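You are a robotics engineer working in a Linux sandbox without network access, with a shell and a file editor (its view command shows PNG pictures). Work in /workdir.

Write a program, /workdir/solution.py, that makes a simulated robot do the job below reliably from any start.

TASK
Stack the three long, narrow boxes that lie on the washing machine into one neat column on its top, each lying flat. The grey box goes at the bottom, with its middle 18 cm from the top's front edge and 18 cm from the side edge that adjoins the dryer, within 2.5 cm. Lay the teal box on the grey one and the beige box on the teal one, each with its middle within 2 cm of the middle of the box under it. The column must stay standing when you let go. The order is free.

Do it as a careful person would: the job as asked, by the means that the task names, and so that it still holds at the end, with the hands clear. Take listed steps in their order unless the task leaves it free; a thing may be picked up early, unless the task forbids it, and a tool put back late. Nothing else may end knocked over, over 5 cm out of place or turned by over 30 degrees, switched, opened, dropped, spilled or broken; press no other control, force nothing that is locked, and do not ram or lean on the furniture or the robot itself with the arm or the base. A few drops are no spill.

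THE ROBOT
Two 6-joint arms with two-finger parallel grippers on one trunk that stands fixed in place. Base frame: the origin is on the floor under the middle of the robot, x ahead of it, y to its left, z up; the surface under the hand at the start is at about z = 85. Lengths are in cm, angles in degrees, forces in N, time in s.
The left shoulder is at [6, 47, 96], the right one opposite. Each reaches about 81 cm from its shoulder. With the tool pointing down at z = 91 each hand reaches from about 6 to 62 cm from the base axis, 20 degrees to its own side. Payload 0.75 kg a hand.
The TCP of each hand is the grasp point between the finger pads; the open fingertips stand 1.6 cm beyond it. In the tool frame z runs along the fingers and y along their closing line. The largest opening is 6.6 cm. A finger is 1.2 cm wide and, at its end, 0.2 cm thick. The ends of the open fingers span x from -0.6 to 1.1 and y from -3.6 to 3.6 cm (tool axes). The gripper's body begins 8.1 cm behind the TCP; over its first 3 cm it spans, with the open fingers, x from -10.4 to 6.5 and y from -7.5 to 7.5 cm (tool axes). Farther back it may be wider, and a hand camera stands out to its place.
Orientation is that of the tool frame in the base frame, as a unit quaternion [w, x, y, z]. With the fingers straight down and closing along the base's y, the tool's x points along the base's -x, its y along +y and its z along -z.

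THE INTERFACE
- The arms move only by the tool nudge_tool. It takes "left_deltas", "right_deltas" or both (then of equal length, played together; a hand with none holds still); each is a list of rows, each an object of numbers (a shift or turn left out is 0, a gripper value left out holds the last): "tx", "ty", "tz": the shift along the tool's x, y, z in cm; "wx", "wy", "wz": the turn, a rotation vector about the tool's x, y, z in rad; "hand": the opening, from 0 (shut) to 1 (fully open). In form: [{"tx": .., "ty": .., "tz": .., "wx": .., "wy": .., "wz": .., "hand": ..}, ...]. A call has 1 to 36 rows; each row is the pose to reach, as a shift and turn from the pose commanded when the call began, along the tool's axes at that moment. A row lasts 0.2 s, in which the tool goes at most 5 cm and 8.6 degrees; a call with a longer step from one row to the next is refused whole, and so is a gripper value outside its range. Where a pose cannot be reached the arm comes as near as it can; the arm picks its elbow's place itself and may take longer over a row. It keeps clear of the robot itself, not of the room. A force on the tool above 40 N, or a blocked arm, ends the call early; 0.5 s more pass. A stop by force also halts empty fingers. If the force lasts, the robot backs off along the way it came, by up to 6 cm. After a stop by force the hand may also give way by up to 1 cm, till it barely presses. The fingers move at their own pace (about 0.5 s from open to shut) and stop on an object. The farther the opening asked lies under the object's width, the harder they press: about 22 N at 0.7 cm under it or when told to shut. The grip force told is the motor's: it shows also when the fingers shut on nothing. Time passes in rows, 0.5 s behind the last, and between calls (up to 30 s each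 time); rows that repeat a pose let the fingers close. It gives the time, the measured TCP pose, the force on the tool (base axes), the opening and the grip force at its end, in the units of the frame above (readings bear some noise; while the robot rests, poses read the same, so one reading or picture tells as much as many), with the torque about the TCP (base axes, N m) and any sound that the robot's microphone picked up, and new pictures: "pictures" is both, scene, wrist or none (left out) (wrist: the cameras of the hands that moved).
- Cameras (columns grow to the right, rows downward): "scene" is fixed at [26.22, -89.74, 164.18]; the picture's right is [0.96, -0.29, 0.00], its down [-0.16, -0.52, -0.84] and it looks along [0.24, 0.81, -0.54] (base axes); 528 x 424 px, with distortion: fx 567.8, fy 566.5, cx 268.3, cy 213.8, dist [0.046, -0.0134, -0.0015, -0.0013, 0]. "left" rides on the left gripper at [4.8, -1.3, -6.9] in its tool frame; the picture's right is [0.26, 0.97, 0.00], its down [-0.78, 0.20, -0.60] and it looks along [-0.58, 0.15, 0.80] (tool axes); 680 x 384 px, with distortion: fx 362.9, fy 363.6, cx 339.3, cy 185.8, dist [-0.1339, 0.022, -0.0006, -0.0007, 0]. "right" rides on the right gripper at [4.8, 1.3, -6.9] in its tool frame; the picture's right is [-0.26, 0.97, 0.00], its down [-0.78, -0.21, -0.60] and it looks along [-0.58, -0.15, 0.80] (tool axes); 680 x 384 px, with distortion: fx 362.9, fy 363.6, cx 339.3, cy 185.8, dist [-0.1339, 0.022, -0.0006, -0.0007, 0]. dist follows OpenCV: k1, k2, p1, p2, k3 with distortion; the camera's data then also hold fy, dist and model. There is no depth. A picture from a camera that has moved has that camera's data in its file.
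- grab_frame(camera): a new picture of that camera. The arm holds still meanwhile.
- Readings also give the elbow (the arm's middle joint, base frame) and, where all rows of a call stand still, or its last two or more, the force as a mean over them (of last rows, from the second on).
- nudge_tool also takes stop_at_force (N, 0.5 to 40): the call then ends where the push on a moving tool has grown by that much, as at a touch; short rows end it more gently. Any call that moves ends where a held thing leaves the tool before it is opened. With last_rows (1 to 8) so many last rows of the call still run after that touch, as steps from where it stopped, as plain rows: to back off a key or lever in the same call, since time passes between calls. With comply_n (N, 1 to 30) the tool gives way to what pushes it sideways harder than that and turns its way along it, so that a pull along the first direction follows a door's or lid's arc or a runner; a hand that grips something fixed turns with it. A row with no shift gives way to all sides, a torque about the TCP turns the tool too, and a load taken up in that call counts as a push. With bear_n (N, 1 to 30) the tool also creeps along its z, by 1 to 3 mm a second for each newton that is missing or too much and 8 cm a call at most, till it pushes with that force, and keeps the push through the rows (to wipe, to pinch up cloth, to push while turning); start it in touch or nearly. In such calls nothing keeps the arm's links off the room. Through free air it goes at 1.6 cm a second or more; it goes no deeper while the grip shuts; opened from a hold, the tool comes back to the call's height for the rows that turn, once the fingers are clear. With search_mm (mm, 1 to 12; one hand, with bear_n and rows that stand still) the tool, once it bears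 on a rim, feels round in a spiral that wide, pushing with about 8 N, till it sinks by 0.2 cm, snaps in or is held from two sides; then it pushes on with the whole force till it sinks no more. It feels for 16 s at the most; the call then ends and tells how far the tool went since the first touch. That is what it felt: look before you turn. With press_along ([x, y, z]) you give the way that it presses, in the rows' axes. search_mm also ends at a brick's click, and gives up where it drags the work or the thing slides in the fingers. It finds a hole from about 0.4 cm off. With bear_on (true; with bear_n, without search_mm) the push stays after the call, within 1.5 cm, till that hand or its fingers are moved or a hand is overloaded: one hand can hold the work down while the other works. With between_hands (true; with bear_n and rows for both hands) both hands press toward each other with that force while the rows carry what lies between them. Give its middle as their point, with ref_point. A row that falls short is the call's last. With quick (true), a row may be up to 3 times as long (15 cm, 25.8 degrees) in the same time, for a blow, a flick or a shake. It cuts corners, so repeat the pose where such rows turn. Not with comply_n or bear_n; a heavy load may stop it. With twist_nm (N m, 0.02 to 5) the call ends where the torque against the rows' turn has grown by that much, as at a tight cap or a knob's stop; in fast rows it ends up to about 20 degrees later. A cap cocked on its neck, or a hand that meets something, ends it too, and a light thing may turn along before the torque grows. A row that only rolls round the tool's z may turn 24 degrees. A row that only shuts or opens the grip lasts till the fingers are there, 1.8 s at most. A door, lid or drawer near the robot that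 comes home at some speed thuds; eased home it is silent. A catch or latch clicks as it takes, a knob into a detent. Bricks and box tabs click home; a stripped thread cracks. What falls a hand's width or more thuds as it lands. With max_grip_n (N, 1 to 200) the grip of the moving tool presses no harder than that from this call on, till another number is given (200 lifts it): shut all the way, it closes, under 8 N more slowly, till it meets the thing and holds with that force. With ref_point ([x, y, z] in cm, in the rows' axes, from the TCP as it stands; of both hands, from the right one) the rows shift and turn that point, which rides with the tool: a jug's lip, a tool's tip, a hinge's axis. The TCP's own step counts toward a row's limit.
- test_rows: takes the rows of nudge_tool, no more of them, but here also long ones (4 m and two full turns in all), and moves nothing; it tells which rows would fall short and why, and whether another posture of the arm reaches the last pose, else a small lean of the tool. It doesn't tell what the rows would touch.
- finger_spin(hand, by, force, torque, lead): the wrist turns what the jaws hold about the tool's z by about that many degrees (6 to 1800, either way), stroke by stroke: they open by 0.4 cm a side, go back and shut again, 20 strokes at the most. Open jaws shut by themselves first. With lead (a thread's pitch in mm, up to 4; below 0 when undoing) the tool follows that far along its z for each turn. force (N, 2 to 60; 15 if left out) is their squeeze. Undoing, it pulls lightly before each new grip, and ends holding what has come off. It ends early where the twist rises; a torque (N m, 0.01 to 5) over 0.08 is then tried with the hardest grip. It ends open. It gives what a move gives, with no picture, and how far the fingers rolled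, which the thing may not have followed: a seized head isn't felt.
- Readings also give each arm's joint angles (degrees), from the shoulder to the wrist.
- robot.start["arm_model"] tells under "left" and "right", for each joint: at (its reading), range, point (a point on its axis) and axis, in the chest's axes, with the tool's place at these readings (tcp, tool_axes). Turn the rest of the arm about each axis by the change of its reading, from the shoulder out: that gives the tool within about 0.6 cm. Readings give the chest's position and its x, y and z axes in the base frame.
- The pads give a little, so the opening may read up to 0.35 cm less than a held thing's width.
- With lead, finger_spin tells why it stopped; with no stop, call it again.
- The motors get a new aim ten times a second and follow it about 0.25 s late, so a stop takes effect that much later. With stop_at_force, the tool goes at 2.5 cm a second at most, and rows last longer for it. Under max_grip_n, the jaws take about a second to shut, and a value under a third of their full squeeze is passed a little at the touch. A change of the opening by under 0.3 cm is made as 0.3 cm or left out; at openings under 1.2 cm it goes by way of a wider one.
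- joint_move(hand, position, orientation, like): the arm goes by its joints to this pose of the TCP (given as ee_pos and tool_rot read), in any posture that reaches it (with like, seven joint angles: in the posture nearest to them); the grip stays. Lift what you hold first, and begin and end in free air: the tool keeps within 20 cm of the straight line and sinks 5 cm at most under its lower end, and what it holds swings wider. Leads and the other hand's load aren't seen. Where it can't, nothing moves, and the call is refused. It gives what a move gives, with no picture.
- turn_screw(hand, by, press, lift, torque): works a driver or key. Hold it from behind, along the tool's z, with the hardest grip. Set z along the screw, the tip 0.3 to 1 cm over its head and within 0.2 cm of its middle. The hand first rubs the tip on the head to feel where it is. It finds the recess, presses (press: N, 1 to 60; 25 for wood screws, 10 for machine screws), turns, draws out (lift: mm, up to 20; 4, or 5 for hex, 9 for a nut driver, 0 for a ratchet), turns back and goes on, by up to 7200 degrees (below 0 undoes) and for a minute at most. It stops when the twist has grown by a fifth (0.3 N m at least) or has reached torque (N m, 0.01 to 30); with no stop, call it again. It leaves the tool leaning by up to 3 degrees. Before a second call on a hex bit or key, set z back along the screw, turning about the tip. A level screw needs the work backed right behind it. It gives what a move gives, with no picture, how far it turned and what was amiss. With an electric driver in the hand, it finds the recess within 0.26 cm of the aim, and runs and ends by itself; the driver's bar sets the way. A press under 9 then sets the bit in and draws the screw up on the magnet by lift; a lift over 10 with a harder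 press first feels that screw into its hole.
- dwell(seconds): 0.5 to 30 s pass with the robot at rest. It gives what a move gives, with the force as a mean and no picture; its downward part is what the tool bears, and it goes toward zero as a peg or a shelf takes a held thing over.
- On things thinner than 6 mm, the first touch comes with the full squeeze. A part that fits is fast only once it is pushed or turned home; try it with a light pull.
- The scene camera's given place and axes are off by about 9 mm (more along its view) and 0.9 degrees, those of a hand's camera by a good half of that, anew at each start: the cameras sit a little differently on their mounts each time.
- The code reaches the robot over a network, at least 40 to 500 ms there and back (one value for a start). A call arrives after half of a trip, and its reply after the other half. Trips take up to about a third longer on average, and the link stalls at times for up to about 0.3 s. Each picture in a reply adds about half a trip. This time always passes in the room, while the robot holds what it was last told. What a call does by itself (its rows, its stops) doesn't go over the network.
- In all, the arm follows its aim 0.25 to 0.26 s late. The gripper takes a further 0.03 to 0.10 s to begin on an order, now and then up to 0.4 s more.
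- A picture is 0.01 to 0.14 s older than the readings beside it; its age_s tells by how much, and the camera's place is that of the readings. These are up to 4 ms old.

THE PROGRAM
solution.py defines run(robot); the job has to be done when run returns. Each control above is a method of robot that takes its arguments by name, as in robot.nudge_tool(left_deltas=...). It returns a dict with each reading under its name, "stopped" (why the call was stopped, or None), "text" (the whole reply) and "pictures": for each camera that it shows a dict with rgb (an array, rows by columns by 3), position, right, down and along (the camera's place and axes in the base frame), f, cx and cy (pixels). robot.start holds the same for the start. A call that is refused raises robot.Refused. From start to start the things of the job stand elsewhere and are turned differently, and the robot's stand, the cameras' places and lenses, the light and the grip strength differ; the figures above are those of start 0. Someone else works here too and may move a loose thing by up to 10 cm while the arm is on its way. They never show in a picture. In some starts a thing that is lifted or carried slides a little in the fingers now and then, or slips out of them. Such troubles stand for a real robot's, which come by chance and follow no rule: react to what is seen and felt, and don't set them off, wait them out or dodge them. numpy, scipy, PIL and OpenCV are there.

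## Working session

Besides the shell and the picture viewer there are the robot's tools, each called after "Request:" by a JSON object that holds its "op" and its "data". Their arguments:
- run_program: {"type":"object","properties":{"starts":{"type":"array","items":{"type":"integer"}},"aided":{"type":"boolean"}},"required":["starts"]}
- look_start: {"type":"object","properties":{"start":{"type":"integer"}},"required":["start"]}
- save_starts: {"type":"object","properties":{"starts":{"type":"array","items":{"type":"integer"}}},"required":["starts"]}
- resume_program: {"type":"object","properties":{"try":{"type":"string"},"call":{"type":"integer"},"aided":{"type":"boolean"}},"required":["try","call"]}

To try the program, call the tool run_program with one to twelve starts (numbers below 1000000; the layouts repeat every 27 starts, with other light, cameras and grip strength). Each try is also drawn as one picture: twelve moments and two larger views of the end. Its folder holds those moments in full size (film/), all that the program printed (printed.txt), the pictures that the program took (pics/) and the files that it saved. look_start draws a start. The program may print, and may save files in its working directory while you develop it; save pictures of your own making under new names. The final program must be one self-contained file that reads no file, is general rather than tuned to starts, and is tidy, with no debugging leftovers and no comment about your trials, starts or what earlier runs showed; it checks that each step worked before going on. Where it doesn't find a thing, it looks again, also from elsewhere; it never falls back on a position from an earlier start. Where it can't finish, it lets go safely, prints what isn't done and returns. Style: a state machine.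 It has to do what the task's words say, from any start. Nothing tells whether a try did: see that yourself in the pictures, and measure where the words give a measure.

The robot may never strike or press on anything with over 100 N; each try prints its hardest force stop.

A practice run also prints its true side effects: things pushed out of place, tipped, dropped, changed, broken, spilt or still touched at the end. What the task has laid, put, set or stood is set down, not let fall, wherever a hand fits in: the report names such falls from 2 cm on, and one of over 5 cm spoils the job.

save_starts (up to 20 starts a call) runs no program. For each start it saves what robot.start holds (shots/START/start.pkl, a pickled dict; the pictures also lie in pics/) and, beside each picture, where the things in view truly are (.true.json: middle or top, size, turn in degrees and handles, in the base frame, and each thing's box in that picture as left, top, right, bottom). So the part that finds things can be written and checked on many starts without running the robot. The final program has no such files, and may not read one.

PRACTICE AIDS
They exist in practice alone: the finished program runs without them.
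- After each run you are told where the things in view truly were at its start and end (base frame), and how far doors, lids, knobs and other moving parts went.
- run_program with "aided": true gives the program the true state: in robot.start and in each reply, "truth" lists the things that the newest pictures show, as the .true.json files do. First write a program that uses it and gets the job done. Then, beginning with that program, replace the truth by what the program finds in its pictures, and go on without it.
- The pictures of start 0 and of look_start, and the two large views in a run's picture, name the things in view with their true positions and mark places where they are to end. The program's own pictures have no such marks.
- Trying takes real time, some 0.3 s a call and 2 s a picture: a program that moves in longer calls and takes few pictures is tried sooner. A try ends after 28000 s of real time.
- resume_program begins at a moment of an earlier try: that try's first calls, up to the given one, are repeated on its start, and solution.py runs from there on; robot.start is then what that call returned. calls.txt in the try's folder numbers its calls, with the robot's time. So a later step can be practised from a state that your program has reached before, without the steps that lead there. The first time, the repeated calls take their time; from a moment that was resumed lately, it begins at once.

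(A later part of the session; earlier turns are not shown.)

Request:
{"op": "run_program", "data": {"starts": [132,133,134,248,254,244,251,253,256,70007,531442,908113]}}

```text
start 132: the program ran to its end; ended at 167 s after 109 calls; force stops 0; side effects: none; picture: runs/023_start132/film.png
truly, at the start (base frame, cm): foil box middle [62.9, 32.7, 87.5], turned 0.0 degrees; washing machine top top [54.5, 20.0, 85.0], turned -90.0 degrees; cling wrap box middle [48.8, -4.8, 87.5], turned 0.0 degrees; baking paper box middle [52.1, 18.1, 87.5], turned 0.0 degrees; washing machine start button middle [26.4, -5.5, 76.0], slid to -0.0 (shut 0.0, open 0.2); tumble dryer water tank middle [31.8, -24.2, 76.8], slid to 0.0 (shut 0.0, open 20.0)
truly, at the end (base frame, cm): foil box middle [44.5, 7.9, 87.5], turned 3.0 degrees; washing machine top top [54.5, 20.0, 85.0], turned -90.0 degrees; cling wrap box middle [44.6, 7.7, 92.5], turned 4.0 degrees; baking paper box middle [44.5, 7.6, 97.5], turned 4.0 degrees; washing machine program dial middle [25.6, 20.5, 77.6], turned to 0.0 degrees (shut 0.0, open 315.0)
truly, parts that move: washing machine start button slides from 0 (shut) to 2 (open) mm: -0 at the start, -0 to -0 on the way, -0 at the end; tumble dryer water tank slides from 0 (shut) to 200 (open) mm: 0 at the start, 0 to 0 on the way, 0 at the end; washing machine program dial turns from 0 (shut) to 315 (open) degrees: 0 at the start, 0 to 0 on the way, 0 at the end; washing machine power button slides from 0 (shut) to 2 (open) mm: -0 at the start, -0 to -0 on the way, -0 at the end; washing machine water valve turns from 0 (shut) to 90 (open) degrees: 90 at the start, 90 to 90 on the way, 90 at the end; clothespin box lid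 turns from 0 (shut) to 100 (open) degrees: -0 at the start, -0 to -0 on the way, -0 at the end; washing machine soap drawer slides from 0 (shut) to 200 (open) mm: 0 at the start, 0 to 0 on the way, 0 at the end; tumble dryer program dial turns from 0 (shut) to 315 (open) degrees: 0 at the start, 0 to 0 on the way, 0 at the end
A box is not seen where it was.
The column stands: grey 0.1 cm off, teal 0.1 cm off, beige 0.2 cm off

start 133: the program ran to its end; ended at 252 s after 164 calls; force stops 0; side effects: none; picture: runs/023_start133/film.png
truly, at the start (base frame, cm): foil box middle [50.3, 33.0, 87.5], turned 0.0 degrees; washing machine top top [54.5, 20.0, 85.0], turned -90.0 degrees; cling wrap box middle [49.3, -6.0, 87.5], turned 0.0 degrees; baking paper box middle [62.7, 17.3, 87.5], turned 0.0 degrees; washing machine program dial middle [25.6, 20.5, 77.6], turned to 0.0 degrees (shut 0.0, open 315.0); tumble dryer water tank middle [31.8, -24.2, 76.8], slid to 0.0 (shut 0.0, open 20.0); washing machine soap drawer middle [34.7, 38.5, 77.0], slid to 0.0 (shut 0.0, open 20.0)
truly, at the end (base frame, cm): foil box middle [44.9, 8.6, 87.5], turned -3.0 degrees; washing machine top top [54.5, 20.0, 85.0], turned -90.0 degrees; cling wrap box middle [45.2, 8.5, 92.5], turned -3.0 degrees; baking paper box middle [45.3, 8.4, 97.5], turned -3.0 degrees; washing machine program dial middle [25.6, 20.5, 77.6], turned to 0.0 degrees (shut 0.0, open 315.0); tumble dryer water tank middle [31.8, -24.2, 76.8], slid to 0.0 (shut 0.0, open 20.0); tumble dryer program dial middle [23.6, -42.5, 77.6], turned to 0.0 degrees (shut 0.0, open 315.0)
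truly, parts that move: washing machine program dial turns from 0 (shut) to 315 (open) degrees: 0 at the start, 0 to 0 on the way, 0 at the end; tumble dryer water tank slides from 0 (shut) to 200 (open) mm: 0 at the start, 0 to 0 on the way, 0 at the end; washing machine soap drawer slides from 0 (shut) to 200 (open) mm: 0 at the start, 0 to 0 on the way, 0 at the end; tumble dryer program dial turns from 0 (shut) to 315 (open) degrees: 0 at the start, 0 to 0 on the way, 0 at the end; washing machine start button slides from 0 (shut) to 2 (open) mm: -0 at the start, -0 to -0 on the way, -0 at the end; washing machine power button slides from 0 (shut) to 2 (open) mm: -0 at the start, -0 to -0 on the way, -0 at the end; washing machine water valve turns from 0 (shut) to 90 (open) degrees: 90 at the start, 90 to 90 on the way, 90 at the end; clothespin box lid turns from 0 (shut) to 100 (open) degrees: -0 at the start, -0 to -0 on the way, -0 at the end
A box is not seen where it was.
The teal box has slipped out of the fingers.
The teal box has slipped out of the fingers.
The column stands: grey 0.8 cm off, teal 0.3 cm off, beige 0.4 cm off

start 134: the program ran to its end; ended at 197 s after 122 calls; force stops 0; side effects: none; picture: runs/023_start134/film.png
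truly, at the start (base frame, cm): foil box middle [51.3, 33.7, 87.5], turned 0.0 degrees; washing machine top top [54.5, 20.0, 85.0], turned -90.0 degrees; cling wrap box middle [58.9, -5.8, 87.5], turned 0.0 degrees; baking paper box middle [52.8, 16.9, 87.5], turned 0.0 degrees; washing machine start button middle [26.4, -5.5, 76.0], slid to -0.0 (shut 0.0, open 0.2); washing machine power button middle [26.4, 5.0, 76.0], slid to -0.0 (shut 0.0, open 0.2); washing machine program dial middle [25.6, 20.5, 77.6], turned to 0.0 degrees (shut 0.0, open 315.0); washing machine soap drawer middle [34.7, 38.6, 77.0], slid to 0.0 (shut 0.0, open 20.0); tumble dryer water tank middle [31.8, -24.2, 76.8], slid to 0.0 (shut 0.0, open 20.0)
truly, at the end (base frame, cm): foil box middle [44.8, 7.6, 87.5], turned 0.0 degrees; washing machine top top [54.5, 20.0, 85.0], turned -90.0 degrees; cling wrap box middle [44.8, 7.5, 92.5], turned 0.0 degrees; baking paper box middle [44.7, 7.5, 97.5], turned 0.0 degrees; washing machine program dial middle [25.6, 20.5, 77.6], turned to 0.0 degrees (shut 0.0, open 315.0); tumble dryer program dial middle [23.6, -42.5, 77.6], turned to 0.0 degrees (shut 0.0, open 315.0); tumble dryer water tank middle [31.8, -24.2, 76.8], slid to 0.0 (shut 0.0, open 20.0)
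truly, parts that move: washing machine start button slides from 0 (shut) to 2 (open) mm: -0 at the start, -0 to -0 on the way, -0 at the end; washing machine power button slides from 0 (shut) to 2 (open) mm: -0 at the start, -0 to -0 on the way, -0 at the end; washing machine program dial turns from 0 (shut) to 315 (open) degrees: 0 at the start, 0 to 0 on the way, 0 at the end; washing machine soap drawer slides from 0 (shut) to 200 (open) mm: 0 at the start, 0 to 0 on the way, 0 at the end; tumble dryer water tank slides from 0 (shut) to 200 (open) mm: 0 at the start, 0 to 0 on the way, 0 at the end; washing machine water valve turns from 0 (shut) to 90 (open) degrees: 90 at the start, 90 to 90 on the way, 90 at the end; clothespin box lid turns from 0 (shut) to 100 (open) degrees: -0 at the start, -0 to -0 on the way, -0 at the end; tumble dryer program dial turns from 0 (shut) to 315 (open) degrees: 0 at the start, 0 to 0 on the way, 0 at the end
The column stands: grey 0.4 cm off, teal 0.1 cm off, beige 0.1 cm off

start 248: the program ran to its end; ended at 200 s after 121 calls; force stops 0; side effects: none; picture: runs/023_start248/film.png
truly, at the start (base frame, cm): foil box middle [55.7, 31.9, 87.5], turned 0.0 degrees; washing machine top top [59.5, 20.0, 85.0], turned -90.0 degrees; cling wrap box middle [54.2, -4.5, 87.5], turned 0.0 degrees; baking paper box middle [64.8, 21.9, 87.5], turned 0.0 degrees; washing machine start button middle [31.4, -5.5, 76.0], slid to -0.0 (shut 0.0, open 0.2); washing machine power button middle [31.4, 5.0, 76.0], slid to -0.0 (shut 0.0, open 0.2); tumble dryer water tank middle [36.8, -24.2, 76.8], slid to 0.0 (shut 0.0, open 20.0); washing machine program dial middle [30.6, 20.5, 77.6], turned to 0.0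 degrees (shut 0.0, open 315.0); linen towel middle [5.2, 110.0, 88.0], its own corners [[-15.7, 125.7, 88.0], [-16.1, 97.5, 88.0], [24.4, 95.7, 88.3], [24.9, 123.9, 88.0]], 100% lying open
truly, at the end (base frame, cm): foil box middle [49.8, 8.3, 87.5], turned 2.0 degrees; washing machine top top [59.5, 20.0, 85.0], turned -90.0 degrees; cling wrap box middle [49.6, 7.9, 92.5], turned 3.0 degrees; baking paper box middle [49.3, 7.8, 97.5], turned 3.0 degrees; washing machine program dial middle [30.6, 20.5, 77.6], turned to 0.0 degrees (shut 0.0, open 315.0)
truly, parts that move: washing machine start button slides from 0 (shut) to 2 (open) mm: -0 at the start, -0 to -0 on the way, -0 at the end; washing machine power button slides from 0 (shut) to 2 (open) mm: -0 at the start, -0 to -0 on the way, -0 at the end; tumble dryer water tank slides from 0 (shut) to 200 (open) mm: 0 at the start, 0 to 0 on the way, 0 at the end; washing machine program dial turns from 0 (shut) to 315 (open) degrees: 0 at the start, 0 to 0 on the way, 0 at the end; washing machine water valve turns from 0 (shut) to 90 (open) degrees: 90 at the start, 90 to 90 on the way, 90 at the end; tumble dryer program dial turns from 0 (shut) to 315 (open) degrees: 0 at the start, 0 to 0 on the way, 0 at the end; washing machine soap drawer slides from 0 (shut) to 200 (open) mm: 0 at the start, 0 to 0 on the way, 0 at the end
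The column stands: grey 0.6 cm off, teal 0.6 cm off, beige 0.2 cm off

start 254: the program ran to its end; ended at 266 s after 166 calls; force stops 0; side effects: none; picture: runs/023_start254/film.png
truly, at the start (base frame, cm): foil box middle [62.8, 29.6, 87.5], turned 0.0 degrees; washing machine top top [59.5, 15.0, 85.0], turned -90.0 degrees; cling wrap box middle [67.3, -11.8, 87.5], turned 0.0 degrees; baking paper box middle [67.6, 12.9, 87.5], turned 0.0 degrees; washing machine start button middle [31.4, -10.5, 76.0], slid to -0.0 (shut 0.0, open 0.2); washing machine power button middle [31.4, 0.0, 76.0], slid to -0.0 (shut 0.0, open 0.2); washing machine program dial middle [30.6, 15.5, 77.6], turned to 0.0 degrees (shut 0.0, open 315.0); tumble dryer water tank middle [36.8, -29.2, 76.8], slid to 0.0 (shut 0.0, open 20.0); linen towel middle [5.2, 105.0, 88.0], its own corners [[-15.7, 120.7, 88.0], [-16.1, 92.5, 88.0], [24.4, 90.7, 88.3], [24.9, 118.9, 88.0]], 100% lying open
truly, at the end (base frame, cm): foil box middle [49.9, 2.8, 87.5], turned -9.0 degrees; washing machine top top [59.5, 15.0, 85.0], turned -90.0 degrees; cling wrap box middle [49.9, 2.9, 92.5], turned -9.0 degrees; baking paper box middle [49.8, 2.7, 97.5], turned -9.0 degrees; washing machine program dial middle [30.6, 15.5, 77.6], turned to 0.0 degrees (shut 0.0, open 315.0)
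truly, parts that move: washing machine start button slides from 0 (shut) to 2 (open) mm: -0 at the start, -0 to -0 on the way, -0 at the end; washing machine power button slides from 0 (shut) to 2 (open) mm: -0 at the start, -0 to -0 on the way, -0 at the end; washing machine program dial turns from 0 (shut) to 315 (open) degrees: 0 at the start, 0 to 0 on the way, 0 at the end; tumble dryer water tank slides from 0 (shut) to 200 (open) mm: 0 at the start, 0 to 0 on the way, 0 at the end; washing machine water valve turns from 0 (shut) to 90 (open) degrees: 90 at the start, 90 to 90 on the way, 90 at the end; clothespin box lid turns from 0 (shut) to 100 (open) degrees: -0 at the start, -0 to -0 on the way, -0 at the end; washing machine soap drawer slides from 0 (shut) to 200 (open) mm: 0 at the start, 0 to 0 on the way, 0 at the end
A box is not seen where it was.
The column stands: grey 0.2 cm off, teal 0.0 cm off, beige 0.2 cm off

start 244: the program ran to its end; ended at 150 s after 86 calls; force stops 0; side effects: none; picture: runs/023_start244/film.png
truly, at the start (base frame, cm): foil box middle [49.3, 22.2, 87.5], turned 0.0 degrees; cling wrap box middle [56.9, -14.8, 87.5], turned 0.0 degrees; baking paper box middle [55.1, 9.7, 87.5], turned 0.0 degrees; washing machine soap drawer middle [34.7, 28.6, 77.0], slid to 0.0 (shut 0.0, open 20.0); washing machine power button middle [26.4, -5.0, 76.0], slid to -0.0 (shut 0.0, open 0.2); tumble dryer water tank middle [31.8, -34.2, 76.8], slid to 0.0 (shut 0.0, open 20.0); detergent cup middle [73.3, 33.0, 88.5], turned -90.0 degrees
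truly, at the end (base frame, cm): foil box middle [44.7, -2.1, 87.5], turned -16.0 degrees; washing machine top top [54.5, 10.0, 85.0], turned -90.0 degrees; cling wrap box middle [44.4, -2.0, 92.5], turned -16.0 degrees; baking paper box middle [44.2, -2.2, 97.5], turned -16.0 degrees; washing machine program dial middle [25.6, 10.5, 77.6], turned to 0.0 degrees (shut 0.0, open 315.0); washing machine start button middle [26.4, -15.5, 76.0], slid to -0.0 (shut 0.0, open 0.2)
truly, parts that move: washing machine soap drawer slides from 0 (shut) to 200 (open) mm: 0 at the start, 0 to 0 on the way, 0 at the end; washing machine power button slides from 0 (shut) to 2 (open) mm: -0 at the start, -0 to -0 on the way, -0 at the end; tumble dryer water tank slides from 0 (shut) to 200 (open) mm: 0 at the start, 0 to 0 on the way, 0 at the end; washing machine program dial turns from 0 (shut) to 315 (open) degrees: 0 at the start, 0 to 0 on the way, 0 at the end; washing machine start button slides from 0 (shut) to 2 (open) mm: -0 at the start, -0 to -0 on the way, -0 at the end; washing machine water valve turns from 0 (shut) to 90 (open) degrees: 90 at the start, 90 to 90 on the way, 90 at the end; clothespin box lid turns from 0 (shut) to 100 (open) degrees: -0 at the start, -0 to -0 on the way, -0 at the end; eleventh clothespin jaw turns from 0 (shut) to 17 (open) degrees: -0 at the start, -0 to -0 on the way, -0 at the end
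A box is not seen where it was.
The column stands: grey 0.1 cm off, teal 0.2 cm off, beige 0.3 cm off

start 251: the program ran to its end; ended at 133 s after 77 calls; force stops 0; side effects: none; picture: runs/023_start251/film.png
truly, at the start (base frame, cm): foil box middle [58.6, 22.0, 87.5], turned 0.0 degrees; cling wrap box middle [62.1, -13.9, 87.5], turned 0.0 degrees; baking paper box middle [51.2, 11.6, 87.5], turned 0.0 degrees; washing machine program dial middle [25.6, 10.5, 77.6], turned to 0.0 degrees (shut 0.0, open 315.0); linen towel middle [0.2, 100.0, 88.0], its own corners [[-20.7, 115.7, 88.0], [-21.2, 87.5, 88.0], [19.4, 85.7, 88.3], [19.9, 113.9, 88.0]], 100% lying open; washing machine water valve middle [77.7, -11.0, 104.0], turned to 90.0 degrees (shut 0.0, open 90.0)
truly, at the end (base frame, cm): foil box middle [44.6, -2.2, 87.5], turned -12.0 degrees; washing machine top top [54.5, 10.0, 85.0], turned -90.0 degrees; cling wrap box middle [44.4, -1.9, 92.5], turned -12.0 degrees; baking paper box middle [44.2, -1.9, 97.5], turned -13.0 degrees; washing machine program dial middle [25.6, 10.5, 77.6], turned to 0.0 degrees (shut 0.0, open 315.0); washing machine start button middle [26.4, -15.5, 76.0], slid to -0.0 (shut 0.0, open 0.2)
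truly, parts that move: washing machine program dial turns from 0 (shut) to 315 (open) degrees: 0 at the start, 0 to 0 on the way, 0 at the end; washing machine water valve turns from 0 (shut) to 90 (open) degrees: 90 at the start, 90 to 90 on the way, 90 at the end; washing machine start button slides from 0 (shut) to 2 (open) mm: -0 at the start, -0 to -0 on the way, -0 at the end; washing machine soap drawer slides from 0 (shut) to 200 (open) mm: 0 at the start, 0 to 0 on the way, 0 at the end; washing machine power button slides from 0 (shut) to 2 (open) mm: -0 at the start, -0 to -0 on the way, -0 at the end; tumble dryer water tank slides from 0 (shut) to 200 (open) mm: 0 at the start, 0 to 0 on the way, 0 at the end; clothespin box lid turns from 0 (shut) to 100 (open) degrees: -0 at the start, -0 to -0 on the way, -0 at the end; washing machine drum turns from 0 (shut) to 120 (open) degrees: 0 at the start, 0 to 0 on the way, 0 at the end
The column stands: grey 0.2 cm off, teal 0.3 cm off, beige 0.1 cm off

start 253: the program ran to its end; ended at 238 s after 147 calls; force stops 0; side effects: none; picture: runs/023_start253/film.png
truly, at the start (base frame, cm): foil box middle [48.5, 23.1, 87.5], turned 0.0 degrees; washing machine top top [54.5, 10.0, 85.0], turned -90.0 degrees; cling wrap box middle [62.1, -13.0, 87.5], turned 0.0 degrees; baking paper box middle [50.1, 9.1, 87.5], turned 0.0 degrees; washing machine power button middle [26.4, -5.0, 76.0], slid to -0.0 (shut 0.0, open 0.2); washing machine start button middle [26.4, -15.5, 76.0], slid to -0.0 (shut 0.0, open 0.2); washing machine program dial middle [25.6, 10.5, 77.6], turned to 0.0 degrees (shut 0.0, open 315.0); tumble dryer water tank middle [31.8, -34.2, 76.8], slid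 to 0.0 (shut 0.0, open 20.0)
truly, at the end (base frame, cm): foil box middle [44.9, -2.2, 87.5], turned -16.0 degrees; washing machine top top [54.5, 10.0, 85.0], turned -90.0 degrees; cling wrap box middle [44.7, -2.1, 92.5], turned -16.0 degrees; baking paper box middle [44.3, -2.0, 97.5], turned -16.0 degrees; washing machine program dial middle [25.6, 10.5, 77.6], turned to 0.0 degrees (shut 0.0, open 315.0)
truly, parts that move: washing machine power button slides from 0 (shut) to 2 (open) mm: -0 at the start, -0 to -0 on the way, -0 at the end; washing machine start button slides from 0 (shut) to 2 (open) mm: -0 at the start, -0 to -0 on the way, -0 at the end; washing machine program dial turns from 0 (shut) to 315 (open) degrees: 0 at the start, 0 to 0 on the way, 0 at the end; tumble dryer water tank slides from 0 (shut) to 200 (open) mm: 0 at the start, 0 to 0 on the way, 0 at the end; washing machine water valve turns from 0 (shut) to 90 (open) degrees: 90 at the start, 90 to 90 on the way, 90 at the end; clothespin box lid turns from 0 (shut) to 100 (open) degrees: -0 at the start, -0 to -0 on the way, -0 at the end; tumble dryer program dial turns from 0 (shut) to 315 (open) degrees: 0 at the start, 0 to 0 on the way, 0 at the end; washing machine soap drawer slides from 0 (shut) to 200 (open) mm: 0 at the start, 0 to 0 on the way, 0 at the end
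A box is not seen where it was.
The teal box has slipped out of the fingers.
The column stands: grey 0.4 cm off, teal 0.3 cm off, beige 0.4 cm off

start 256: the program ran to its end; ended at 138 s after 78 calls; force stops 0; side effects: none; picture: runs/023_start256/film.png
truly, at the start (base frame, cm): foil box middle [60.1, 22.0, 87.5], turned 0.0 degrees; washing machine top top [54.5, 10.0, 85.0], turned -90.0 degrees; cling wrap box middle [57.5, -16.3, 87.5], turned 0.0 degrees; baking paper box middle [56.1, 12.8, 87.5], turned 0.0 degrees; washing machine power button middle [26.4, -5.0, 76.0], slid to -0.0 (shut 0.0, open 0.2); washing machine start button middle [26.4, -15.5, 76.0], slid to -0.0 (shut 0.0, open 0.2); tumble dryer water tank middle [31.8, -34.2, 76.8], slid to 0.0 (shut 0.0, open 20.0); linen towel middle [0.2, 100.0, 88.0], its own corners [[-20.7, 115.7, 88.0], [-21.1, 87.5, 88.0], [19.4, 85.7, 88.3], [19.9, 113.9, 88.0]], 100% lying open
truly, at the end (base frame, cm): foil box middle [44.8, -2.5, 87.5], turned -17.0 degrees; washing machine top top [54.5, 10.0, 85.0], turned -90.0 degrees; cling wrap box middle [44.7, -2.1, 92.5], turned -17.0 degrees; baking paper box middle [44.7, -2.3, 97.5], turned -17.0 degrees; washing machine program dial middle [25.6, 10.5, 77.6], turned to 0.0 degrees (shut 0.0, open 315.0); washing machine start button middle [26.4, -15.5, 76.0], slid to -0.0 (shut 0.0, open 0.2)
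truly, parts that move: washing machine power button slides from 0 (shut) to 2 (open) mm: -0 at the start, -0 to -0 on the way, -0 at the end; washing machine start button slides from 0 (shut) to 2 (open) mm: -0 at the start, -0 to -0 on the way, -0 at the end; tumble dryer water tank slides from 0 (shut) to 200 (open) mm: 0 at the start, 0 to 0 on the way, 0 at the end; washing machine program dial turns from 0 (shut) to 315 (open) degrees: 0 at the start, 0 to 0 on the way, 0 at the end; washing machine soap drawer slides from 0 (shut) to 200 (open) mm: 0 at the start, 0 to 0 on the way, 0 at the end; washing machine water valve turns from 0 (shut) to 90 (open) degrees: 90 at the start, 90 to 90 on the way, 90 at the end; clothespin box lid turns from 0 (shut) to 100 (open) degrees: -0 at the start, -0 to -0 on the way, -0 at the end; washing machine drum turns from 0 (shut) to 120 (open) degrees: 0 at the start, 0 to 0 on the way, 0 at the end
The column stands: grey 0.4 cm off, teal 0.3 cm off, beige 0.3 cm off

start 70007: the program ran to its end; ended at 186 s after 127 calls; force stops 0; side effects: none; picture: runs/023_start70007/film.png
truly, at the start (base frame, cm): foil box middle [58.6, 32.2, 87.5], turned 0.0 degrees; washing machine top top [54.5, 20.0, 85.0], turned -90.0 degrees; cling wrap box middle [56.3, -4.2, 87.5], turned 0.0 degrees; baking paper box middle [51.0, 16.6, 87.5], turned 0.0 degrees; washing machine start button middle [26.4, -5.5, 76.0], slid to -0.0 (shut 0.0, open 0.2); washing machine power button middle [26.4, 5.0, 76.0], slid to -0.0 (shut 0.0, open 0.2); tumble dryer water tank middle [31.8, -24.2, 76.8], slid to 0.0 (shut 0.0, open 20.0); washing machine program dial middle [25.6, 20.5, 77.6], turned to 0.0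 degrees (shut 0.0, open 315.0); washing machine soap drawer middle [34.7, 38.6, 77.0], slid to 0.0 (shut 0.0, open 20.0); hand towel middle [40.3, -45.0, 85.8], its own corners [[23.2, -32.5, 79.3], [22.6, -33.3, 80.4], [21.7, -33.7, 81.1], [21.5, -32.9, 84.1]], 24% lying open; tumble dryer program dial middle [23.6, -42.5, 77.6], turned to 0.0 degrees (shut 0.0, open 315.0)
truly, at the end (base frame, cm): foil box middle [45.1, 7.8, 87.5], turned 0.0 degrees; washing machine top top [54.5, 20.0, 85.0], turned -90.0 degrees; cling wrap box middle [45.2, 7.8, 92.5], turned 0.0 degrees; baking paper box middle [45.3, 7.8, 97.5], turned 0.0 degrees; washing machine program dial middle [25.6, 20.5, 77.6], turned to 0.0 degrees (shut 0.0, open 315.0); tumble dryer program dial middle [23.6, -42.5, 77.6], turned to 0.0 degrees (shut 0.0, open 315.0)
truly, parts that move: washing machine start button slides from 0 (shut) to 2 (open) mm: -0 at the start, -0 to -0 on the way, -0 at the end; washing machine power button slides from 0 (shut) to 2 (open) mm: -0 at the start, -0 to -0 on the way, -0 at the end; tumble dryer water tank slides from 0 (shut) to 200 (open) mm: 0 at the start, 0 to 0 on the way, 0 at the end; washing machine program dial turns from 0 (shut) to 315 (open) degrees: 0 at the start, 0 to 0 on the way, 0 at the end; washing machine soap drawer slides from 0 (shut) to 200 (open) mm: 0 at the start, 0 to 0 on the way, 0 at the end; tumble dryer program dial turns from 0 (shut) to 315 (open) degrees: 0 at the start, 0 to 0 on the way, 0 at the end; washing machine water valve turns from 0 (shut) to 90 (open) degrees: 90 at the start, 90 to 90 on the way, 90 at the end; washing machine drum turns from 0 (shut) to 120 (open) degrees: 0 at the start, 0 to 0 on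 the way, 0 at the end
The column stands: grey 0.5 cm off, teal 0.1 cm off, beige 0.1 cm off

start 531442: the program ran to its end; ended at 126 s after 79 calls; force stops 0; side effects: none; picture: runs/023_start531442/film.png
truly, at the start (base frame, cm): foil box middle [49.3, 22.2, 87.5], turned 0.0 degrees; washing machine top top [54.5, 10.0, 85.0], turned -90.0 degrees; cling wrap box middle [56.9, -14.8, 87.5], turned 0.0 degrees; baking paper box middle [55.1, 9.7, 87.5], turned 0.0 degrees; washing machine power button middle [26.4, -5.0, 76.0], slid to -0.0 (shut 0.0, open 0.2); washing machine start button middle [26.4, -15.5, 76.0], slid to -0.0 (shut 0.0, open 0.2); washing machine program dial middle [25.6, 10.5, 77.6], turned to 0.0 degrees (shut 0.0, open 315.0); tumble dryer water tank middle [31.8, -34.2, 76.8], slid to 0.0 (shut 0.0, open 20.0); linen towel middle [0.2, 100.0, 88.0], its own corners [[-20.7, 115.7, 88.0], [-21.1, 87.5, 88.0], [19.4, 85.7, 88.3], [19.9, 113.9, 88.0]], 100% lying open
truly, at the end (base frame, cm): foil box middle [44.7, -2.2, 87.5], turned -16.0 degrees; washing machine top top [54.5, 10.0, 85.0], turned -90.0 degrees; cling wrap box middle [44.5, -2.3, 92.5], turned -16.0 degrees; baking paper box middle [44.4, -2.3, 97.5], turned -16.0 degrees; washing machine program dial middle [25.6, 10.5, 77.6], turned to 0.0 degrees (shut 0.0, open 315.0)
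truly, parts that move: washing machine power button slides from 0 (shut) to 2 (open) mm: -0 at the start, -0 to -0 on the way, -0 at the end; washing machine start button slides from 0 (shut) to 2 (open) mm: -0 at the start, -0 to -0 on the way, -0 at the end; washing machine program dial turns from 0 (shut) to 315 (open) degrees: 0 at the start, 0 to 0 on the way, 0 at the end; tumble dryer water tank slides from 0 (shut) to 200 (open) mm: 0 at the start, 0 to 0 on the way, 0 at the end; washing machine soap drawer slides from 0 (shut) to 200 (open) mm: 0 at the start, 0 to 0 on the way, 0 at the end; washing machine water valve turns from 0 (shut) to 90 (open) degrees: 90 at the start, 90 to 90 on the way, 90 at the end; clothespin box lid turns from 0 (shut) to 100 (open) degrees: -0 at the start, -0 to -0 on the way, -0 at the end; eleventh clothespin jaw turns from 0 (shut) to 17 (open) degrees: -0 at the start, -0 to -0 on the way, -0 at the end
The column stands: grey 0.1 cm off, teal 0.2 cm off, beige 0.1 cm off

start 908113: the program ran to its end; ended at 236 s after 142 calls; force stops 0; side effects: none; picture: runs/023_start908113/film.png
truly, at the start (base frame, cm): foil box middle [51.2, 27.2, 87.5], turned 0.0 degrees; cling wrap box middle [52.3, -10.2, 87.5], turned 0.0 degrees; baking paper box middle [51.1, 14.0, 87.5], turned 0.0 degrees; washing machine start button middle [26.4, -10.5, 76.0], slid to -0.0 (shut 0.0, open 0.2); washing machine soap drawer middle [34.7, 33.5, 77.0], slid to 0.0 (shut 0.0, open 20.0); tumble dryer water tank middle [31.8, -29.2, 76.8], slid to 0.0 (shut 0.0, open 20.0)
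truly, at the end (base frame, cm): foil box middle [44.6, 2.8, 87.5], turned 0.0 degrees; washing machine top top [54.5, 15.0, 85.0], turned -90.0 degrees; cling wrap box middle [44.5, 2.3, 92.5], turned 1.0 degrees; baking paper box middle [44.3, 2.2, 97.5], turned 1.0 degrees; washing machine program dial middle [25.6, 15.5, 77.6], turned to 0.0 degrees (shut 0.0, open 315.0)
truly, parts that move: washing machine start button slides from 0 (shut) to 2 (open) mm: -0 at the start, -0 to -0 on the way, -0 at the end; washing machine soap drawer slides from 0 (shut) to 200 (open) mm: 0 at the start, 0 to 0 on the way, 0 at the end; tumble dryer water tank slides from 0 (shut) to 200 (open) mm: 0 at the start, 0 to 0 on the way, 0 at the end; washing machine program dial turns from 0 (shut) to 315 (open) degrees: 0 at the start, 0 to 0 on the way, 0 at the end; washing machine power button slides from 0 (shut) to 2 (open) mm: -0 at the start, -0 to -0 on the way, -0 at the end; washing machine water valve turns from 0 (shut) to 90 (open) degrees: 90 at the start, 90 to 90 on the way, 90 at the end; clothespin box lid turns from 0 (shut) to 100 (open) degrees: -0 at the start, -0 to -0 on the way, -0 at the end; washing machine drum turns from 0 (shut) to 120 (open) degrees: 0 at the start, 0 to 0 on the way, 0 at the end
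The grey box has slipped out of the fingers.
A box is not seen where it was.
The column stands: grey 0.1 cm off, teal 0.6 cm off, beige 0.1 cm off
```

```bash
cd /workdir && md5sum solution.py && md5sum runs/02[123]_*/solution.py | cut -d' ' -f1 | sort | uniq -c
echo "tries: $(ls -d runs/02[123]_* | wc -l)"
echo "tries with slips: $(grep -l slipped runs/02[123]_*/printed.txt | wc -l), slips: $(cat runs/02[123]_*/printed.txt | grep -c slipped)"
echo "tries with a box not where it was: $(grep -l 'not seen where' runs/02[123]_*/printed.txt | wc -l)"
cat runs/02[123]_*/printed.txt | sed 's/[0-9]\.[0-9]/N/g' | sort | uniq -c
grep -nE 'open\(|pickle|truth|import ' solution.py
```

```text
57a18d0f67f8daac158be86f21ca5882  solution.py
     36 57a18d0f67f8daac158be86f21ca5882
tries: 36
tries with slips: 15, slips: 20
tries with a box not where it was: 12
     12 A box is not seen where it was.
      5 The beige box has slipped out of the fingers.
     36 The column stands: grey N cm off, teal N cm off, beige N cm off
     10 The grey box has slipped out of the fingers.
      5 The teal box has slipped out of the fingers.
14:from collections import namedtuple
15:from enum import Enum, auto
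16:from itertools import chain, product
18:import cv2
19:import numpy as np
20:from scipy.spatial.transform import Rotation
1106:    def is_open(self):
```

View /workdir/runs/023_start253/film.png

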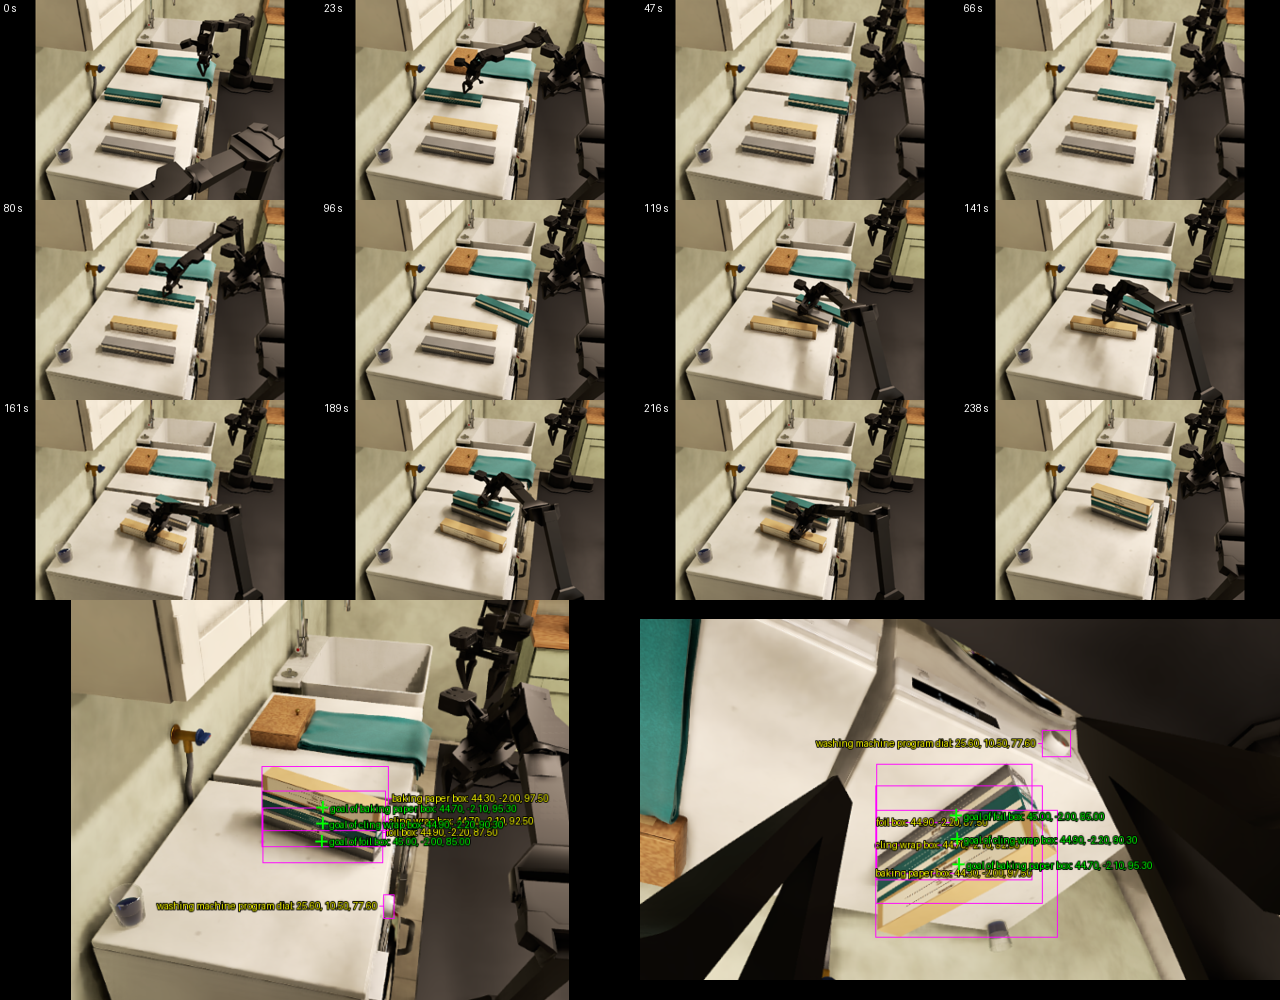

